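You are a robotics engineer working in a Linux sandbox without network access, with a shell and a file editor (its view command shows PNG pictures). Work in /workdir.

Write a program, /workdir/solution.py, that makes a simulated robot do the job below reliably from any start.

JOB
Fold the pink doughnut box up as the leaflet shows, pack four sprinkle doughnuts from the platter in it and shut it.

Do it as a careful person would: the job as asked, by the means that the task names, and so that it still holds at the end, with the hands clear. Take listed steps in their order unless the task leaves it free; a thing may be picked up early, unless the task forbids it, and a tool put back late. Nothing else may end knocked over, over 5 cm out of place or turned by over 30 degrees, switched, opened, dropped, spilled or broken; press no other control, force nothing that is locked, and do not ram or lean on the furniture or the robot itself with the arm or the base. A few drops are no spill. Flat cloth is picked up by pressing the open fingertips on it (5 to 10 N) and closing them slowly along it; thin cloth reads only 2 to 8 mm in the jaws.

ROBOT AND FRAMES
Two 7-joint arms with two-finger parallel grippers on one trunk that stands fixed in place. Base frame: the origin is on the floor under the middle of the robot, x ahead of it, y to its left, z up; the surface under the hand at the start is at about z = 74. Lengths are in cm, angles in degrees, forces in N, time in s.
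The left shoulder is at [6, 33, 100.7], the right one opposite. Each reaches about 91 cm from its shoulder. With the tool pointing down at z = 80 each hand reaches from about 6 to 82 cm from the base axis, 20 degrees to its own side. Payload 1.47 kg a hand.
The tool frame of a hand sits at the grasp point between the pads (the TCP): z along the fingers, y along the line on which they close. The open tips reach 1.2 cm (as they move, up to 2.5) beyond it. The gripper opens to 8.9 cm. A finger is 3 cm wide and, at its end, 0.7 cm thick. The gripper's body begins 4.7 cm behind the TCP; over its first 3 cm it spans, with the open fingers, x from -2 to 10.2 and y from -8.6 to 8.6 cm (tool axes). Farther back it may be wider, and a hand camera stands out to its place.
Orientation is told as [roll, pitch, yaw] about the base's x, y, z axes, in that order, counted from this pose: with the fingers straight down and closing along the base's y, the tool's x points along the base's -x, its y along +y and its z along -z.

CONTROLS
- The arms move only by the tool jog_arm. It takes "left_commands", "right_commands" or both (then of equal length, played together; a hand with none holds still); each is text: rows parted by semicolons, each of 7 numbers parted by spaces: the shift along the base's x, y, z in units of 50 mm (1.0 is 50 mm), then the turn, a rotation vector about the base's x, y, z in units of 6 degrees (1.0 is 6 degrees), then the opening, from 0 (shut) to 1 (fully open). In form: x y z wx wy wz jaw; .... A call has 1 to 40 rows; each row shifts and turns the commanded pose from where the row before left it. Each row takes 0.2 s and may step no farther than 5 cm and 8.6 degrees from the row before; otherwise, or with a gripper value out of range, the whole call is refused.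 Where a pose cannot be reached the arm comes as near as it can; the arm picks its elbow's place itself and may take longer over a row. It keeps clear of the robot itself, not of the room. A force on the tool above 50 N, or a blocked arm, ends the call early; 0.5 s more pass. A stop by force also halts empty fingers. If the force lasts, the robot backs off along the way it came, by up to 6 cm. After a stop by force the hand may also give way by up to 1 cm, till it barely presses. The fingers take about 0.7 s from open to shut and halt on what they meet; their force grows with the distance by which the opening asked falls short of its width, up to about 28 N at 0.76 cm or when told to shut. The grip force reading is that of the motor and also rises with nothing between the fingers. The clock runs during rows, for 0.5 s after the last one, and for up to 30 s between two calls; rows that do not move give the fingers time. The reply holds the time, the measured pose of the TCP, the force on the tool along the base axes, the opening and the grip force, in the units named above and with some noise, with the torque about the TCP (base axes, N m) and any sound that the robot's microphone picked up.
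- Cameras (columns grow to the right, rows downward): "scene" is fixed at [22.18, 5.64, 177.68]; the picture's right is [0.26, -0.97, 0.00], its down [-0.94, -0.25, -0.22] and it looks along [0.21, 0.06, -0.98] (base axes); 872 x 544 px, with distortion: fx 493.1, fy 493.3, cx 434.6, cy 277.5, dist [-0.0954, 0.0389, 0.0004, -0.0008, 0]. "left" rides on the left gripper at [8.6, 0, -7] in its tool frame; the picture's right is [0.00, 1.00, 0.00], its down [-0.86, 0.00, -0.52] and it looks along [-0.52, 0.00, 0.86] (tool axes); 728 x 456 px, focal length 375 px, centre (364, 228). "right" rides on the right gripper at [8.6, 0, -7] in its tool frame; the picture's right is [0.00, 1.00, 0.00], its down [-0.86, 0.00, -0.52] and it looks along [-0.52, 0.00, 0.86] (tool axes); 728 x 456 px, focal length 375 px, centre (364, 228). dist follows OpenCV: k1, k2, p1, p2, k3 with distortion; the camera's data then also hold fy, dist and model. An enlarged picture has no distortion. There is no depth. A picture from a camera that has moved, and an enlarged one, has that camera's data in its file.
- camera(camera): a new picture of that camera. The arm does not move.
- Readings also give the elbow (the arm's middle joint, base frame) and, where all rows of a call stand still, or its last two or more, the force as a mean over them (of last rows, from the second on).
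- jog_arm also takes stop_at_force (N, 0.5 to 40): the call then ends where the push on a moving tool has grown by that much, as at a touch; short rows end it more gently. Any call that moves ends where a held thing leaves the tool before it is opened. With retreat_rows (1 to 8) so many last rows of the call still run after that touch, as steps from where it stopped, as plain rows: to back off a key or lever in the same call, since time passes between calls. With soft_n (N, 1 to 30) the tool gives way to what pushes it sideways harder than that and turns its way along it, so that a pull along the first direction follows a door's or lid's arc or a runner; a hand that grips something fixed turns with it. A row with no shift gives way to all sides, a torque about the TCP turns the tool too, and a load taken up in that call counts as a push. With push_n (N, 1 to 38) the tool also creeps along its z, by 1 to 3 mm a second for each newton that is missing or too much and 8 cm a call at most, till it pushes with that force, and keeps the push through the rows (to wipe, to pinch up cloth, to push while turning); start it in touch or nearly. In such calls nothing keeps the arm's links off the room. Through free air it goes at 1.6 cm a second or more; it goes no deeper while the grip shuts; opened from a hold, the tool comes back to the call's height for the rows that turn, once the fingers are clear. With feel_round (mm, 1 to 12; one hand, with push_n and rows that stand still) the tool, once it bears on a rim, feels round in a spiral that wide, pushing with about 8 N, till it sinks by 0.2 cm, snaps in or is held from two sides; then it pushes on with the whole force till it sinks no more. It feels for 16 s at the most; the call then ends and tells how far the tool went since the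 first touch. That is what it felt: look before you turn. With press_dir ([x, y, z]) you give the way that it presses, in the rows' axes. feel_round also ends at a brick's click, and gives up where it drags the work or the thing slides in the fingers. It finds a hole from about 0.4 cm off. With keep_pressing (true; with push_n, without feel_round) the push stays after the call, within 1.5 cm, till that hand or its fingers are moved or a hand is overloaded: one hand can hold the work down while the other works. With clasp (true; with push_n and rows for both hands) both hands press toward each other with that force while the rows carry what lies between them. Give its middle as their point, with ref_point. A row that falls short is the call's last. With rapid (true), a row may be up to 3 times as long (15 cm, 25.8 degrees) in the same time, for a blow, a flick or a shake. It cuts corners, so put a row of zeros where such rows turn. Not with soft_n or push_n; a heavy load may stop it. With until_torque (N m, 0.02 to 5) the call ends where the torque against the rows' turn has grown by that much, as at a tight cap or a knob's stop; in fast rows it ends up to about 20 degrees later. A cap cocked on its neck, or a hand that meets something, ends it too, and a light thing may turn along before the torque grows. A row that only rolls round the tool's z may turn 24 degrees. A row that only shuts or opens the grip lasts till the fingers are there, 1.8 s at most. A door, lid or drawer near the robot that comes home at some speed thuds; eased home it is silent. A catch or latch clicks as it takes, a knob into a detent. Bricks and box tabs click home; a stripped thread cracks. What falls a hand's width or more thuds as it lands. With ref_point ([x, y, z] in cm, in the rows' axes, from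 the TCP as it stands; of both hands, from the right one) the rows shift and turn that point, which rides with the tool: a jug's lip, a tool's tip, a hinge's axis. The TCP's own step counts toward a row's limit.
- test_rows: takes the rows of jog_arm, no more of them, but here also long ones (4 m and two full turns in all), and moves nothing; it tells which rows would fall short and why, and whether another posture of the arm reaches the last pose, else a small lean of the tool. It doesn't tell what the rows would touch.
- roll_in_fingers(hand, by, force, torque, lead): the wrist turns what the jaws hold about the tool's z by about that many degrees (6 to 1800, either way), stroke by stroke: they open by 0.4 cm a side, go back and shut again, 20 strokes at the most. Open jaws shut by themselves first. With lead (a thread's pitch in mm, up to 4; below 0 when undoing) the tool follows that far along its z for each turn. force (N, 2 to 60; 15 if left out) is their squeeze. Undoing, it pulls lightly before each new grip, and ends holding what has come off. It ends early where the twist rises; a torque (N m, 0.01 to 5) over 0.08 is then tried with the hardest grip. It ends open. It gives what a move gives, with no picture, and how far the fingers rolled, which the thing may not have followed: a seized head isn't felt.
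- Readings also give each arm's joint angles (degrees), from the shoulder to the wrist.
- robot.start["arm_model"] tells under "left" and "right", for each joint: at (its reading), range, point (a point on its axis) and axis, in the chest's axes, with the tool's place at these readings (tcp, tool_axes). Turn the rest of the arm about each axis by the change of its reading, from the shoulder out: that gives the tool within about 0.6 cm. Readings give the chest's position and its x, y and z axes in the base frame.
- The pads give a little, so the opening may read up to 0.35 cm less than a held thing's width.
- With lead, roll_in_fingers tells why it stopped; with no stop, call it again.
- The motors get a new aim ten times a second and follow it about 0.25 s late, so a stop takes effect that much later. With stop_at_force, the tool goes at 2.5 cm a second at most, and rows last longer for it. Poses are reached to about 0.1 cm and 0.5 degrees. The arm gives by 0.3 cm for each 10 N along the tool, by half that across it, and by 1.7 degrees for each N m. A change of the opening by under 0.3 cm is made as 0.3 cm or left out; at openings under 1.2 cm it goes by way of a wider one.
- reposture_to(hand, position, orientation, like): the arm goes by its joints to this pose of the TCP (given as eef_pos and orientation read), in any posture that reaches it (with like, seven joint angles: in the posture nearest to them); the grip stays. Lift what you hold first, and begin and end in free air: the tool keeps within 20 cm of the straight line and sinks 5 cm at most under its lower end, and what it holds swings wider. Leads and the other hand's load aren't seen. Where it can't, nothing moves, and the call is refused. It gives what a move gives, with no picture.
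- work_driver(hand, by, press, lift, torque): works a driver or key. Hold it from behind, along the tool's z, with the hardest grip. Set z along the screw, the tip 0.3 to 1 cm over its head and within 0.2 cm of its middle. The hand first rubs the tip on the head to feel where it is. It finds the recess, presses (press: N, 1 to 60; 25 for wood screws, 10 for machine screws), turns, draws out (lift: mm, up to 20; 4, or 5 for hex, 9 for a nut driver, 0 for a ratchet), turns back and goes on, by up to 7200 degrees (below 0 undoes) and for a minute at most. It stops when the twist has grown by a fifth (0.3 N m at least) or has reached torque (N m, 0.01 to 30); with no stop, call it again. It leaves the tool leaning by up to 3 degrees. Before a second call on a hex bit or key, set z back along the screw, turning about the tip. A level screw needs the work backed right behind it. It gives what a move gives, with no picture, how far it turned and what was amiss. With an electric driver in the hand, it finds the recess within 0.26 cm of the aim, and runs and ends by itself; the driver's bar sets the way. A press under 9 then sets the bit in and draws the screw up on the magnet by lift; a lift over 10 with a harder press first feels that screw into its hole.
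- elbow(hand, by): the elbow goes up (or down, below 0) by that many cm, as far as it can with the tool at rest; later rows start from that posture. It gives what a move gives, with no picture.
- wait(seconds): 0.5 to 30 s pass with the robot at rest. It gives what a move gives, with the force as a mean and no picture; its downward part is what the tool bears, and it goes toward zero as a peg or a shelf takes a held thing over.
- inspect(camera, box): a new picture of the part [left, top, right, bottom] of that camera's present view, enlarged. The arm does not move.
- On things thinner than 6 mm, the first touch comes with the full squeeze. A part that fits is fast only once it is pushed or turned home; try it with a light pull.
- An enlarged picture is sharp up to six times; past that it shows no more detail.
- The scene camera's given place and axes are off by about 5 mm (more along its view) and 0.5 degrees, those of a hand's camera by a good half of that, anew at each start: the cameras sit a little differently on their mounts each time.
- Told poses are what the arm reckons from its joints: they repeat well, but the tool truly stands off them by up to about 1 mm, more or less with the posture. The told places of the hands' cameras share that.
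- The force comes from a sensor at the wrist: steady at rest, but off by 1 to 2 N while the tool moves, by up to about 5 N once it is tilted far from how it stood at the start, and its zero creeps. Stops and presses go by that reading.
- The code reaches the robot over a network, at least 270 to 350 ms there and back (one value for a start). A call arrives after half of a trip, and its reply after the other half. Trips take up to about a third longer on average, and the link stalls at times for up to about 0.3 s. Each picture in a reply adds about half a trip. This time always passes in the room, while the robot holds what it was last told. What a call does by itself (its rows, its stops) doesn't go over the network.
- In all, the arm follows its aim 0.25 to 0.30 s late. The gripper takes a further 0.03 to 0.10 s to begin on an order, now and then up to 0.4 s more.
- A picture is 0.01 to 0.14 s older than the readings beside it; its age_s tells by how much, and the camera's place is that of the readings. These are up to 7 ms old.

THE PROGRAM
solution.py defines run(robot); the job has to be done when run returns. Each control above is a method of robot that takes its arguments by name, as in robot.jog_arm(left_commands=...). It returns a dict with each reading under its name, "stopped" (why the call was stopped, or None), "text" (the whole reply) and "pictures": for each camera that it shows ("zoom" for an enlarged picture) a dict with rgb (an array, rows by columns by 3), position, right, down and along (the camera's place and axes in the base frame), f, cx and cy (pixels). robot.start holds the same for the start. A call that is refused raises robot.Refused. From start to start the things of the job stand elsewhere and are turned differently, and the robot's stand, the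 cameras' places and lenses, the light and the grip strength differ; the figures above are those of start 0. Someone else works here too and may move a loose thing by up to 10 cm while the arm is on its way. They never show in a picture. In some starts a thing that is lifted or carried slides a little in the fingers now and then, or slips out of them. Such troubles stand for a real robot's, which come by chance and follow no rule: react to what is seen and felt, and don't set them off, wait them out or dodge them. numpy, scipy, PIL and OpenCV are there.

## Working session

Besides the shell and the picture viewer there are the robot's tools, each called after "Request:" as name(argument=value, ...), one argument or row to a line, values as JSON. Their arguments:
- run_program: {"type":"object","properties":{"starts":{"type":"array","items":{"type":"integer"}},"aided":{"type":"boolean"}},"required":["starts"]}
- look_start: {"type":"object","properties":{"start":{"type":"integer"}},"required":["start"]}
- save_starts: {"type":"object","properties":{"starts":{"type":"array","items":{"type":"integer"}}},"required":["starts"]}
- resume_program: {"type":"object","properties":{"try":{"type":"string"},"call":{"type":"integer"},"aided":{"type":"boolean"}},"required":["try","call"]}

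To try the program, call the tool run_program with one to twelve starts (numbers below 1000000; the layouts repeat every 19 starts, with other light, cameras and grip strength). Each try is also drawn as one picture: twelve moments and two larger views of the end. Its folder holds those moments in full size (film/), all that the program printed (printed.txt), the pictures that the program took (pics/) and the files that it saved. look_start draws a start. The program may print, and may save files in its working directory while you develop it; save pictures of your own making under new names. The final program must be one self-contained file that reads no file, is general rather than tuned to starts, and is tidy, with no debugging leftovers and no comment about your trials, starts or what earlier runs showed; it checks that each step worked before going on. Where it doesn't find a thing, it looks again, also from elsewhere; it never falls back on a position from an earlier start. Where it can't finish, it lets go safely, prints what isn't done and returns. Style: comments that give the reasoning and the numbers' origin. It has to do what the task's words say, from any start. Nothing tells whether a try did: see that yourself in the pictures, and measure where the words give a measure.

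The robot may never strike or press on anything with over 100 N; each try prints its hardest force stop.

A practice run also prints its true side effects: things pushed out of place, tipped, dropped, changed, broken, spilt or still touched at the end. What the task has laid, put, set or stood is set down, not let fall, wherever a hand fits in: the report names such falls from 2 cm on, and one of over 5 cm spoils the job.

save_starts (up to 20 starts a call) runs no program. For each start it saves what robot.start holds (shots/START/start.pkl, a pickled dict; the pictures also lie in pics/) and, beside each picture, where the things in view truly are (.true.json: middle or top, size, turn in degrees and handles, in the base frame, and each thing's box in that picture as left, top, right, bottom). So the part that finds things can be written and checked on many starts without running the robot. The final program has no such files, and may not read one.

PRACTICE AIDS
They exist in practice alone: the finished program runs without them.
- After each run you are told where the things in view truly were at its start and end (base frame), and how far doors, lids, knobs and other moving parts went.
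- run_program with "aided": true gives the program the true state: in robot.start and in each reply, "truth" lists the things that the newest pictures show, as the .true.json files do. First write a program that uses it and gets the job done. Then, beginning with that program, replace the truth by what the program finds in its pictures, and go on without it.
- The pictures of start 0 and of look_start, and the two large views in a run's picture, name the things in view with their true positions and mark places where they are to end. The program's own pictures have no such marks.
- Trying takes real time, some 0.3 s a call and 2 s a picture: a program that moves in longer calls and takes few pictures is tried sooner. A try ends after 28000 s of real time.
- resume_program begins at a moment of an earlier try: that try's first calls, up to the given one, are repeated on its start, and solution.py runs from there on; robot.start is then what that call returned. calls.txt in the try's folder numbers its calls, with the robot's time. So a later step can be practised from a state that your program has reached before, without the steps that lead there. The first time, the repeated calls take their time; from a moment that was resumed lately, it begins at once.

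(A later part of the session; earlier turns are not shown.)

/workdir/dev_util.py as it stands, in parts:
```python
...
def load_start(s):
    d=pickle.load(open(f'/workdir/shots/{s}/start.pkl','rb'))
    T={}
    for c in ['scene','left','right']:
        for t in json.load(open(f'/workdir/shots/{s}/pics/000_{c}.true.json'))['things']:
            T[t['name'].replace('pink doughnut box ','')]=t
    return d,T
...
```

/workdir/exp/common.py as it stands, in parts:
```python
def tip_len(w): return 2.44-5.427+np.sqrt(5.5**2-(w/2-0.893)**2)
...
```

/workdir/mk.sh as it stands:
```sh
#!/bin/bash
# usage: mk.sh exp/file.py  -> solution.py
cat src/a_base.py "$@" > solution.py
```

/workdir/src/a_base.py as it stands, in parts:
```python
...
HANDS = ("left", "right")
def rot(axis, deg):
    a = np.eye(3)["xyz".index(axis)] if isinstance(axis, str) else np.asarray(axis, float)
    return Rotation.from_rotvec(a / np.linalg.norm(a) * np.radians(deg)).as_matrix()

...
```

Request:
run_program(
  starts=[3],
  aided=true,
)

```text
start 3: the program ran to its end; ended at 18 s after 7 calls; force stops 0; side effects: doughnut box is still touched; picture: runs/015_start3/film.png
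truly, at the start (base frame, cm): pink doughnut box middle [44.5, 15.9, 74.1], turned 9.0 degrees; sprinkle doughnut middle [40.2, -16.9, 75.7], turned -81.0 degrees; pink doughnut box inside top [44.5, 16.1, 74.3], turned 9.0 degrees; sprinkle doughnut middle [50.7, -20.0, 75.7], turned -11.0 degrees; sprinkle doughnut middle [43.9, -23.6, 75.7], turned 59.0 degrees; sprinkle doughnut middle [47.1, -13.1, 75.7], turned -151.0 degrees; pink doughnut box front wall middle [46.2, 5.3, 74.1], turned to -0.0 degrees (shut 90.0, open 0.0); pink doughnut box wall top middle [46.7, 2.5, 74.1], turned to -0.0 degrees (shut 90.0, open 0.0); pink doughnut box left side middle [34.5, 14.3, 74.1], turned to -0.0 degrees (shut 90.0, open 0.0); pink doughnut box right side middle [54.6, 17.5, 74.1], turned to -0.0 degrees (shut 90.0, open 0.0); pink doughnut box left front ear middle [36.1, 3.7, 74.1], turned to -0.0 degrees (shut 90.0, open 0.0); pink doughnut box right front ear middle [56.3, 6.9, 74.1], turned to -0.0 degrees (shut 90.0, open 0.0); pink doughnut box inner wall middle [47.1, -0.3, 74.1], turned to 0.0 degrees (shut 90.0, open 0.0); platter middle [45.5, -18.4, 74.9], turned -151.0 degrees; pink doughnut box back wall middle [42.9, 26.5, 74.1], turned to -0.0 degrees (shut 90.0, open 0.0); pink doughnut box left back ear middle [32.8, 24.9, 74.1], turned to 0.0 degrees (shut 90.0, open 0.0)
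truly, at the end (base frame, cm): pink doughnut box middle [44.0, 15.8, 74.1], turned 8.0 degrees; sprinkle doughnut middle [40.2, -16.9, 75.7], turned -81.0 degrees; pink doughnut box inside top [44.0, 16.0, 74.3], turned 8.0 degrees; sprinkle doughnut middle [50.7, -20.0, 75.7], turned -11.0 degrees; sprinkle doughnut middle [43.9, -23.6, 75.7], turned 59.0 degrees; sprinkle doughnut middle [47.1, -13.1, 75.7], turned -151.0 degrees; pink doughnut box right side middle [54.1, 17.2, 74.2], turned to 0.0 degrees (shut 90.0, open 0.0); pink doughnut box right back ear middle [52.7, 27.7, 74.2], turned to 1.2 degrees (shut 90.0, open 0.0); pink doughnut box right front ear middle [55.6, 6.5, 74.2], turned to 0.3 degrees (shut 90.0, open 0.0); pink doughnut box back wall middle [42.6, 26.4, 74.2], turned to 0.0 degrees (shut 90.0, open 0.0); pink doughnut box front wall middle [45.4, 5.2, 74.2], turned to 0.0 degrees (shut 90.0, open 0.0); pink doughnut box wall top middle [45.8, 2.3, 74.2], turned to 0.0 degrees (shut 90.0, open 0.0); pink doughnut box inner wall middle [46.2, -0.5, 74.2], turned to 0.0 degrees (shut 90.0, open 0.0); pink doughnut box left side middle [33.9, 14.4, 74.2], turned to 0.0 degrees (shut 90.0, open 0.0); pink doughnut box right lid wing middle [50.3, 38.1, 74.2], turned to 0.0 degrees (shut 90.0, open 0.0); pink doughnut box left back ear middle [32.5, 25.0, 74.2], turned to 0.0 degrees (shut 90.0, open 0.0)
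truly, parts that move: pink doughnut box front wall turns from 90 (shut) to 0 (open) degrees: -0 at the start, -0 to -0 on the way, 0 at the end; pink doughnut box wall top turns from 90 (shut) to 0 (open) degrees: -0 at the start, -0 to -0 on the way, 0 at the end; pink doughnut box left side turns from 90 (shut) to 0 (open) degrees: -0 at the start, -0 to -0 on the way, 0 at the end; pink doughnut box right side turns from 90 (shut) to 0 (open) degrees: -0 at the start, -0 to -0 on the way, 0 at the end; pink doughnut box left front ear turns from 90 (shut) to 0 (open) degrees: -0 at the start, -0 to -0 on the way, 0 at the end; pink doughnut box right front ear turns from 90 (shut) to 0 (open) degrees: -0 at the start, -0 to 0.4 on the way, 0.3 at the end; pink doughnut box inner wall turns from 90 (shut) to 0 (open) degrees: 0 at the start, 0 to 0 on the way, 0 at the end; pink doughnut box back wall turns from 90 (shut) to 0 (open) degrees: -0 at the start, -0 to -0 on the way, 0 at the end
touch g0.4 T[-0.04  0.08  0.  ] o[1.5, -0.1, 99.2] l tcp[9.27 0.05 1.62] F[-0.1  0.1  1.1] w8.40 box[0.  0.  0.1] y9 t0  stopped in row 5 (left hand): the force on the tool changed by as much as was asked; the commanded pose now lies on the row's line, as far along as the tool got
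close g0.6 T[-0.05  0.01 -0.01] o[1.4, 0.0, 98.7] l tcp[ 9.01 -0.11  1.94] F[ 0.3 -0.2  2.1] w7.57 box[0.  0.  0.2] y9 t0  
lift g0.9 T[-0.02  0.07  0.02] o[-25.5, 0.5, 98.9] l tcp[ 7.86 -0.21  1.51] F[-3.1 -0.2  6.3] w6.12 box[ 0.1 -0.1  0.1] y8 t0 RBE1 stopped in row 19 (left hand): the held thing left the tool; the commanded pose is now the measured one
40.217114912361154 6.261108349635665
[60.1, 26.8, -35.9, 141.9, 0.1, -4.8, -51.1] [68.9, -44.0, -44.9, 127.1, -29.4, 87.5, -145.3]
wait g0.5 T[-0.02  0.03  0.  ] o[-26.0, 0.6, 98.9] l tcp[ 7.92 -0.2   1.49] F[-2.7 -0.2  4.9] w6.12 box[ 0.2 -0.1  0.1] y8 t0 RBE1 
off g0.1 T[-0.01  0.03  0.  ] o[-0.4, 0.0, 99.2] l tcp[ 9.74 -0.04  1.74] F[0.3 0.1 0.3] w8.61 box[-0.5 -0.   0.2] y8 t0 RBE1
```

```bash
cd /workdir
cat > src/b_kin.py <<'E'
class Chain:
    def __init__(self, start, hand):
        m = start["arm_model"][hand]
        C = np.array(start["chest axes"], float).T
        o = np.array(start["chest position"], float)
        self.zero = np.array(m["at"], float)
        self.range = np.array(m["range"], float)
        self.points = np.array(m["point"]) @ C.T + o
        self.axes = np.array(m["axis"]) @ C.T
        self.axes /= np.linalg.norm(self.axes, axis=1, keepdims=True)
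        self.tcp = C @ m["tcp"] + o
        self.R = Rotation.from_matrix(C @ np.array(m["tool_axes"]).T).as_matrix()
    def forward(self, q):
        R, t = np.eye(3), np.zeros(3)
        pts, axs = [], []
        turns = Rotation.from_rotvec(self.axes * np.radians(np.asarray(q) - self.zero)[:, None]).as_matrix()
        for p, a, Q in zip(self.points, self.axes, turns):
            pts.append(R @ p + t); axs.append(R @ a)
            t = t + R @ (p - Q @ p); R = R @ Q
        return R @ self.tcp + t, R @ self.R, np.array(pts), np.array(axs)
    def jacobian(self, q, at=None):
        p, _, pts, axs = self.forward(q)
        return np.vstack([np.cross(axs, (p if at is None else at) - pts).T, axs.T])
E
cat src/a_base.py src/b_kin.py > /tmp/lib.py; cd /workdir; python3 - <<'E'
exec(open('/tmp/lib.py').read())
from dev_util import *
d,T=load_start(3)
ch={h:Chain(d,h) for h in HANDS}
B=rot('z',9)
k=np.array([1500,1500,1000,1000,1000,800,800])*100.
for h,q,F,dis in [('right',[92.3,31.7,-30.4,115.5,24.9,39,-142.9],(-12,-4.2,6.2),(-0.64,-0.09,0.05)),('right',[92.3,31.7,-30.4,115.5,24.9,39,-142.9],(-15.6,-5.6,4.9),(-0.99,-0.09,-0.21)),('right',[92.3,31.7,-30.4,115.5,24.9,39,-142.9],(-6.4,-.9,-2.2),(-0.48,-0.06,-0.44)),('left',[21.9,21.5,-11,124.9,31.2,48.3,-95.5],(-11,4.8,35.1),(0.08,-0.03,None)),('left',[26.6, 15.7, 2.2, 134.9, -1.0, 29.4, -127.2],B.T@(-0.8,0.7,5.6),(0,0,0.18))]:
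    p,R,pts,axs=ch[h].forward(q)
    J=ch[h].jacobian(q)[:3]; Jt=ch[h].jacobian(q,p+2.44*R[:,2])[:3]
    C=J@np.diag(1/k)@Jt.T
    print(p.round(1),(B.T@C@B@F).round(2),dis)
E
```

```text
[29.7 13.6 76.5] [-0.41  0.06 -0.11] (-0.64, -0.09, 0.05)
[29.7 13.6 76.5] [-0.58  0.01 -0.24] (-0.99, -0.09, -0.21)
[29.7 13.6 76.5] [-0.32 -0.02 -0.18] (-0.48, -0.06, -0.44)
[47.9 19.  76.9] [ 0.22 -0.21  0.47] (0.08, -0.03, None)
[44.6 11.7 76.8] [ 0.08 -0.05  0.1 ] (0, 0, 0.18)
```

```bash
cd /workdir; ls -la . src exp runs v | head -100
```

```text
.:
total 56
drwxr-xr-x  9 agent agent 4096 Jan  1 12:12 .
drwxr-xr-x 22 root  root  4096 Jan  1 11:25 ..
-rw-r--r--  1 agent agent 1247 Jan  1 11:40 dev_util.py
drwxr-xr-x  2 agent agent 4096 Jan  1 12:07 exp
-rwxr-xr-x  1 agent agent   92 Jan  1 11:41 mk.sh
drwxr-xr-x  2 agent agent 4096 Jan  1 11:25 pics
drwxr-xr-x 16 agent agent 4096 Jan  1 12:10 runs
drwxr-xr-x 21 agent agent 4096 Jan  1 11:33 shots
-rw-r--r--  1 agent agent 6068 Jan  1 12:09 solution.py
drwxr-xr-x  2 agent agent 4096 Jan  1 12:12 src
drwxr-xr-x  3 agent agent 4096 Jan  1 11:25 start0
drwxr-xr-x  2 agent agent 4096 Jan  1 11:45 v

exp:
total 28
drwxr-xr-x 2 agent agent 4096 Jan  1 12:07 .
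drwxr-xr-x 9 agent agent 4096 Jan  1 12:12 ..
-rw-r--r-- 1 agent agent 1653 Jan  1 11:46 common.py
-rw-r--r-- 1 agent agent 1375 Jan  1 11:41 e1.py
-rw-r--r-- 1 agent agent  457 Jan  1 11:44 e2.py
-rw-r--r-- 1 agent agent 1236 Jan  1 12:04 e3.py
-rw-r--r-- 1 agent agent 1762 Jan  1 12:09 e4.py

runs:
total 64
drwxr-xr-x 16 agent agent 4096 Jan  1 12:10 .
drwxr-xr-x  9 agent agent 4096 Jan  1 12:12 ..
drwxr-xr-x  4 agent agent 4096 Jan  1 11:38 002_start2
drwxr-xr-x  4 agent agent 4096 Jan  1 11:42 003_start5
drwxr-xr-x  4 agent agent 4096 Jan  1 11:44 004_start4
drwxr-xr-x  4 agent agent 4096 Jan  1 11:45 005_start4
drwxr-xr-x  4 agent agent 4096 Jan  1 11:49 006_start3
drwxr-xr-x  4 agent agent 4096 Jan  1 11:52 007_start3
drwxr-xr-x  4 agent agent 4096 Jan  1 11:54 008_start3
drwxr-xr-x  4 agent agent 4096 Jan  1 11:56 009_start3
drwxr-xr-x  4 agent agent 4096 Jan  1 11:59 010_start3
drwxr-xr-x  4 agent agent 4096 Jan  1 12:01 011_start3
drwxr-xr-x  4 agent agent 4096 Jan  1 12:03 012_start3
drwxr-xr-x  4 agent agent 4096 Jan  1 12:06 013_start3
drwxr-xr-x  4 agent agent 4096 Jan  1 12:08 014_start3
drwxr-xr-x  4 agent agent 4096 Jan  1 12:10 015_start3

src:
total 16
drwxr-xr-x 2 agent agent 4096 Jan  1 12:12 .
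drwxr-xr-x 9 agent agent 4096 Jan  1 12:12 ..
-rw-r--r-- 1 agent agent 2653 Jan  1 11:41 a_base.py
-rw-r--r-- 1 agent agent 1165 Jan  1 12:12 b_kin.py

v:
total 26328
drwxr-xr-x 2 agent agent    4096 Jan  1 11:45 .
drwxr-xr-x 9 agent agent    4096 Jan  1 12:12 ..
-rw-r--r-- 1 agent agent 3328498 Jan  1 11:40 lay.png
-rw-r--r-- 1 agent agent 4398340 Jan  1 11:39 leaf.png
-rw-r--r-- 1 agent agent 4698128 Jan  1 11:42 plan.npy
-rw-r--r-- 1 agent agent 1898689 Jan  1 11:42 plan.png
-rw-r--r-- 1 agent agent 3898096 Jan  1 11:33 sheet0.png
-rw-r--r-- 1 agent agent 3695120 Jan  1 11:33 sheet1.png
-rw-r--r-- 1 agent agent 4205503 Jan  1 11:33 sheet2.png
-rw-r--r-- 1 agent agent  812987 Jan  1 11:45 t.png
```

```bash
cd /workdir; cat src/a_base.py src/b_kin.py exp/common.py exp/e3.py; cat dev_util.py mk.sh
```

```text
import numpy as np
import cv2
from scipy.spatial.transform import Rotation, Slerp

DOWN = np.diag([-1.0, 1.0, -1.0])
HANDS = ("left", "right")

def rot(axis, deg):
    a = np.eye(3)["xyz".index(axis)] if isinstance(axis, str) else np.asarray(axis, float)
    return Rotation.from_rotvec(a / np.linalg.norm(a) * np.radians(deg)).as_matrix()

def turn_between(Ra, Rb):
    return np.degrees(Rotation.from_matrix(Rb @ Ra.T).as_rotvec())

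class Arms:
    def __init__(self, robot):
        self.robot = robot
        self.last = robot.start
        self.aim = {h: self.measured(h) for h in HANDS}
        self.jaw = {h: min(1.0, robot.start[h + "_gripper_width"] / 8.88) for h in HANDS}
    def measured(self, h):
        r = self.last
        return (np.array(r[h + "_eef_pos"], float),
                Rotation.from_euler("xyz", r[h + "_orientation"], degrees=True).as_matrix() @ DOWN)
    def force(self, h):
        return np.array(self.last[h + "_contact_force"], float)
    def rows(self, h, way, step, turn):
        p, R = self.aim[h]; jaw = self.jaw[h]; out = []
        for w in way:
            q = p if w[0] is None else np.asarray(w[0], float)
            Q = R if len(w) < 2 or w[1] is None else w[1]
            jaw = jaw if len(w) < 3 or w[2] is None else w[2]
            rv = turn_between(R, Q)
            n = max(1, int(np.ceil(max(np.linalg.norm(q - p) / step, np.linalg.norm(rv) / turn) - 1e-6)))
            out += [np.r_[(q - p) / n / 5, rv / n / 6, jaw]] * n
            p, R = q, Q
        return out
    def go(self, left=None, right=None, step=4.0, turn=8.0, **kw):
        ways = {h: w for h, w in zip(HANDS, (left, right)) if w}
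        rows = {h: self.rows(h, w, step, turn) for h, w in ways.items()}
        n = max(len(r) for r in rows.values())
        for h, r in rows.items():
            r += [np.r_[np.zeros(6), r[-1][6]]] * (n - len(r))
        for i in range(0, n, 40):
            cmd = {h + "_commands": ";".join(" ".join("%.5f" % v for v in x) for x in r[i:i + 40]) for h, r in rows.items()}
            self.last = self.robot.jog_arm(**cmd, **kw)
            for h, r in rows.items():
                p, R = self.aim[h]
                for x in r[i:i + 40]:
                    p = p + x[:3] * 5
                    R = Rotation.from_rotvec(np.radians(x[3:6] * 6)).as_matrix() @ R
                    self.jaw[h] = x[6]
                self.aim[h] = (p, R)
            if self.last["stopped"] or 'push_n' in kw or 'soft_n' in kw:
                for h in rows:
                    self.aim[h] = self.measured(h)
            if self.last["stopped"]:
                return self.last["stopped"]
        return None
class Chain:
    def __init__(self, start, hand):
        m = start["arm_model"][hand]
        C = np.array(start["chest axes"], float).T
        o = np.array(start["chest position"], float)
        self.zero = np.array(m["at"], float)
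        self.range = np.array(m["range"], float)
        self.points = np.array(m["point"]) @ C.T + o
        self.axes = np.array(m["axis"]) @ C.T
        self.axes /= np.linalg.norm(self.axes, axis=1, keepdims=True)
        self.tcp = C @ m["tcp"] + o
        self.R = Rotation.from_matrix(C @ np.array(m["tool_axes"]).T).as_matrix()
    def forward(self, q):
        R, t = np.eye(3), np.zeros(3)
        pts, axs = [], []
        turns = Rotation.from_rotvec(self.axes * np.radians(np.asarray(q) - self.zero)[:, None]).as_matrix()
        for p, a, Q in zip(self.points, self.axes, turns):
            pts.append(R @ p + t); axs.append(R @ a)
            t = t + R @ (p - Q @ p); R = R @ Q
        return R @ self.tcp + t, R @ self.R, np.array(pts), np.array(axs)
    def jacobian(self, q, at=None):
        p, _, pts, axs = self.forward(q)
        return np.vstack([np.cross(axs, (p if at is None else at) - pts).T, axs.T])
def tip_len(w): return 2.44-5.427+np.sqrt(5.5**2-(w/2-0.893)**2)
SHORT={'left side':'LS','right side':'RS','left front ear':'LFE','right front ear':'RFE','left back ear':'LBE','right back ear':'RBE','front wall':'FW','wall top':'WT','inner wall':'IW','back wall':'BW','lid':'LID','left lid wing':'LW','right lid wing':'RW'}
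class Dev:
    def __init__(s,robot):
        s.robot=robot; s.A=Arms(robot); s.T={}; s.upd(robot.start); s.frame()
    def upd(s,r):
        s.now={}
        for t in r.get('truth',[]):
            n=t['name'].replace('pink doughnut box ',''); s.T[n]=t; s.now[n]=t
    def frame(s):
        b=s.T['pink doughnut box']; s.c=np.array([b['centre'][0],b['centre'][1],74.0]); s.B=rot('z',b['yaw'])
    def W(s,p): return s.c+s.B@np.asarray(p,float)
    def pose(s,p,R,off=(0,0,2.44)):
        Rw=s.B@R
        return (s.W(p)-Rw@np.asarray(off,float),Rw)
    def show(s,tag,h=None,r=None):
        r=r or s.A.last; s.upd(r)
        out=tag
        if h: out+=' %s tcp%s F%s w%.2f'%(h[0],((r[h+'_eef_pos']-s.c)@s.B).round(2),(s.A.force(h)@s.B).round(1),r[h+'_gripper_width'])
        b=s.now.get('pink doughnut box')
        if b: out+=' box%s y%.0f t%.0f'%(((b['centre']-s.c)@s.B).round(1),b['yaw'],b['tilt'])
        out+=' '+' '.join('%s%.0f'%(SHORT.get(n,n),t['now']) for n,t in s.now.items() if 'now' in t and abs(t['now'])>=0.5)
        extra=[l for l in r['text'].split('\n') if not any(l.startswith(k) for k in ('clock','left_','right_','chest','left joints allow','right joints allow'))]
        print(out,' | '.join(extra)[:200])
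    def joints(s):
        print(s.A.last['left_joint angles'],s.A.last['right_joint angles'])
def run(robot):
    D=Dev(robot); A=D.A
    RL=rot('x',-15)@rot('y',15)@rot('z',90)@DOWN; offL=(0,0,2.44)
    V=0
    RR,off,jaw=DOWN,(-1.5,0,2.44),0
    A.go(left=[D.pose([3,10,20],rot('z',90)@DOWN,offL)+(0,),D.pose([3,2,8],RL,offL)]); 
    A.go(right=[D.pose([-13.5,V,20],RR)+(0,)]); 
    A.go(left=[D.pose([3,2,1.2],RL,offL)]); 
    A.go(left=[(None,)]*10,push_n=36,keep_pressing=True,press_dir=[0,0,-1]); D.show('hold','left')
    A.go(right=[D.pose([-13.5,V,3],RR,off)+(jaw,)]+[(None,)]*3+[D.pose([-13.5,V,0.7],RR,off)])
    A.go(right=[D.pose([-13.5,V,-0.5],RR,off)],step=0.2,stop_at_force=2); 
    z=(A.aim['right'][0]+A.aim['right'][1]@off)[2]-74; D.joints()
    def arc(a,L): return D.pose([-7.65-L*np.cos(np.radians(a)),V,z+L*np.sin(np.radians(a))],RR,off)
    for push,top in ((0.9,24),(0.9,32),(0.9,45),(1.3,35),(1.3,50),(1.3,70)):
        D.frame()
        A.go(right=[D.pose([-13.5,V,2],RR,off),D.pose([-13.5,V,z],RR,off),(None,)]); 
        A.go(right=[arc(0,5.12),arc(0,5.12-push),(None,),(None,)]+[arc(a,5.12-push) for a in np.linspace(0,top,6)[1:]]); D.show('arc%d'%top,'right')
        A.go(right=[D.pose([-14,V,5],RR,off)]); D.show('off')
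        if D.T['left side']['now']>5: break
    robot.camera(camera='right')
import numpy as np, cv2, json, pickle
from PIL import Image
def load_start(s):
    d=pickle.load(open(f'/workdir/shots/{s}/start.pkl','rb'))
    T={}
    for c in ['scene','left','right']:
        for t in json.load(open(f'/workdir/shots/{s}/pics/000_{c}.true.json'))['things']:
            T[t['name'].replace('pink doughnut box ','')]=t
    return d,T
def load_pic(path):
    p=json.load(open(path[:-4]+'.json'))
    p={k:(np.array(v) if isinstance(v,list) else v) for k,v in p.items()}
    p['rgb']=np.array(Image.open(path).convert('RGB'))
    return p
def project(p,P):
    d=np.asarray(P,float)-p['position']
    z=d@p['along']; x=d@p['right']/z; y=d@p['down']/z
    if p.get('dist') is not None:
        k1,k2,p1,p2,k3=p['dist']; r2=x*x+y*y
        g=1+k1*r2+k2*r2*r2+k3*r2**3
        x,y=x*g+2*p1*x*y+p2*(r2+2*x*x), y*g+p1*(r2+2*y*y)+2*p2*x*y
    u=p['cx']+p['f']*x; v=p['cy']+p.get('fy',p['f'])*y
    u=np.where(z>0,u,-1e4)
    return np.stack([u,v],-1)
def rectify(p,z=74.2,x=(10,100),y=(-60,70),res=4):
    X,Y=np.meshgrid(np.arange(x[1],x[0],-1/res),np.arange(y[1],y[0],-1/res),indexing='ij')
    uv=project(p,np.stack([X,Y,np.full_like(X,z)],-1)).astype(np.float32)
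    return cv2.remap(p['rgb'],uv[...,0],uv[...,1],cv2.INTER_LINEAR)
#!/bin/bash
# usage: mk.sh exp/file.py  -> solution.py
cat src/a_base.py "$@" > solution.py
```

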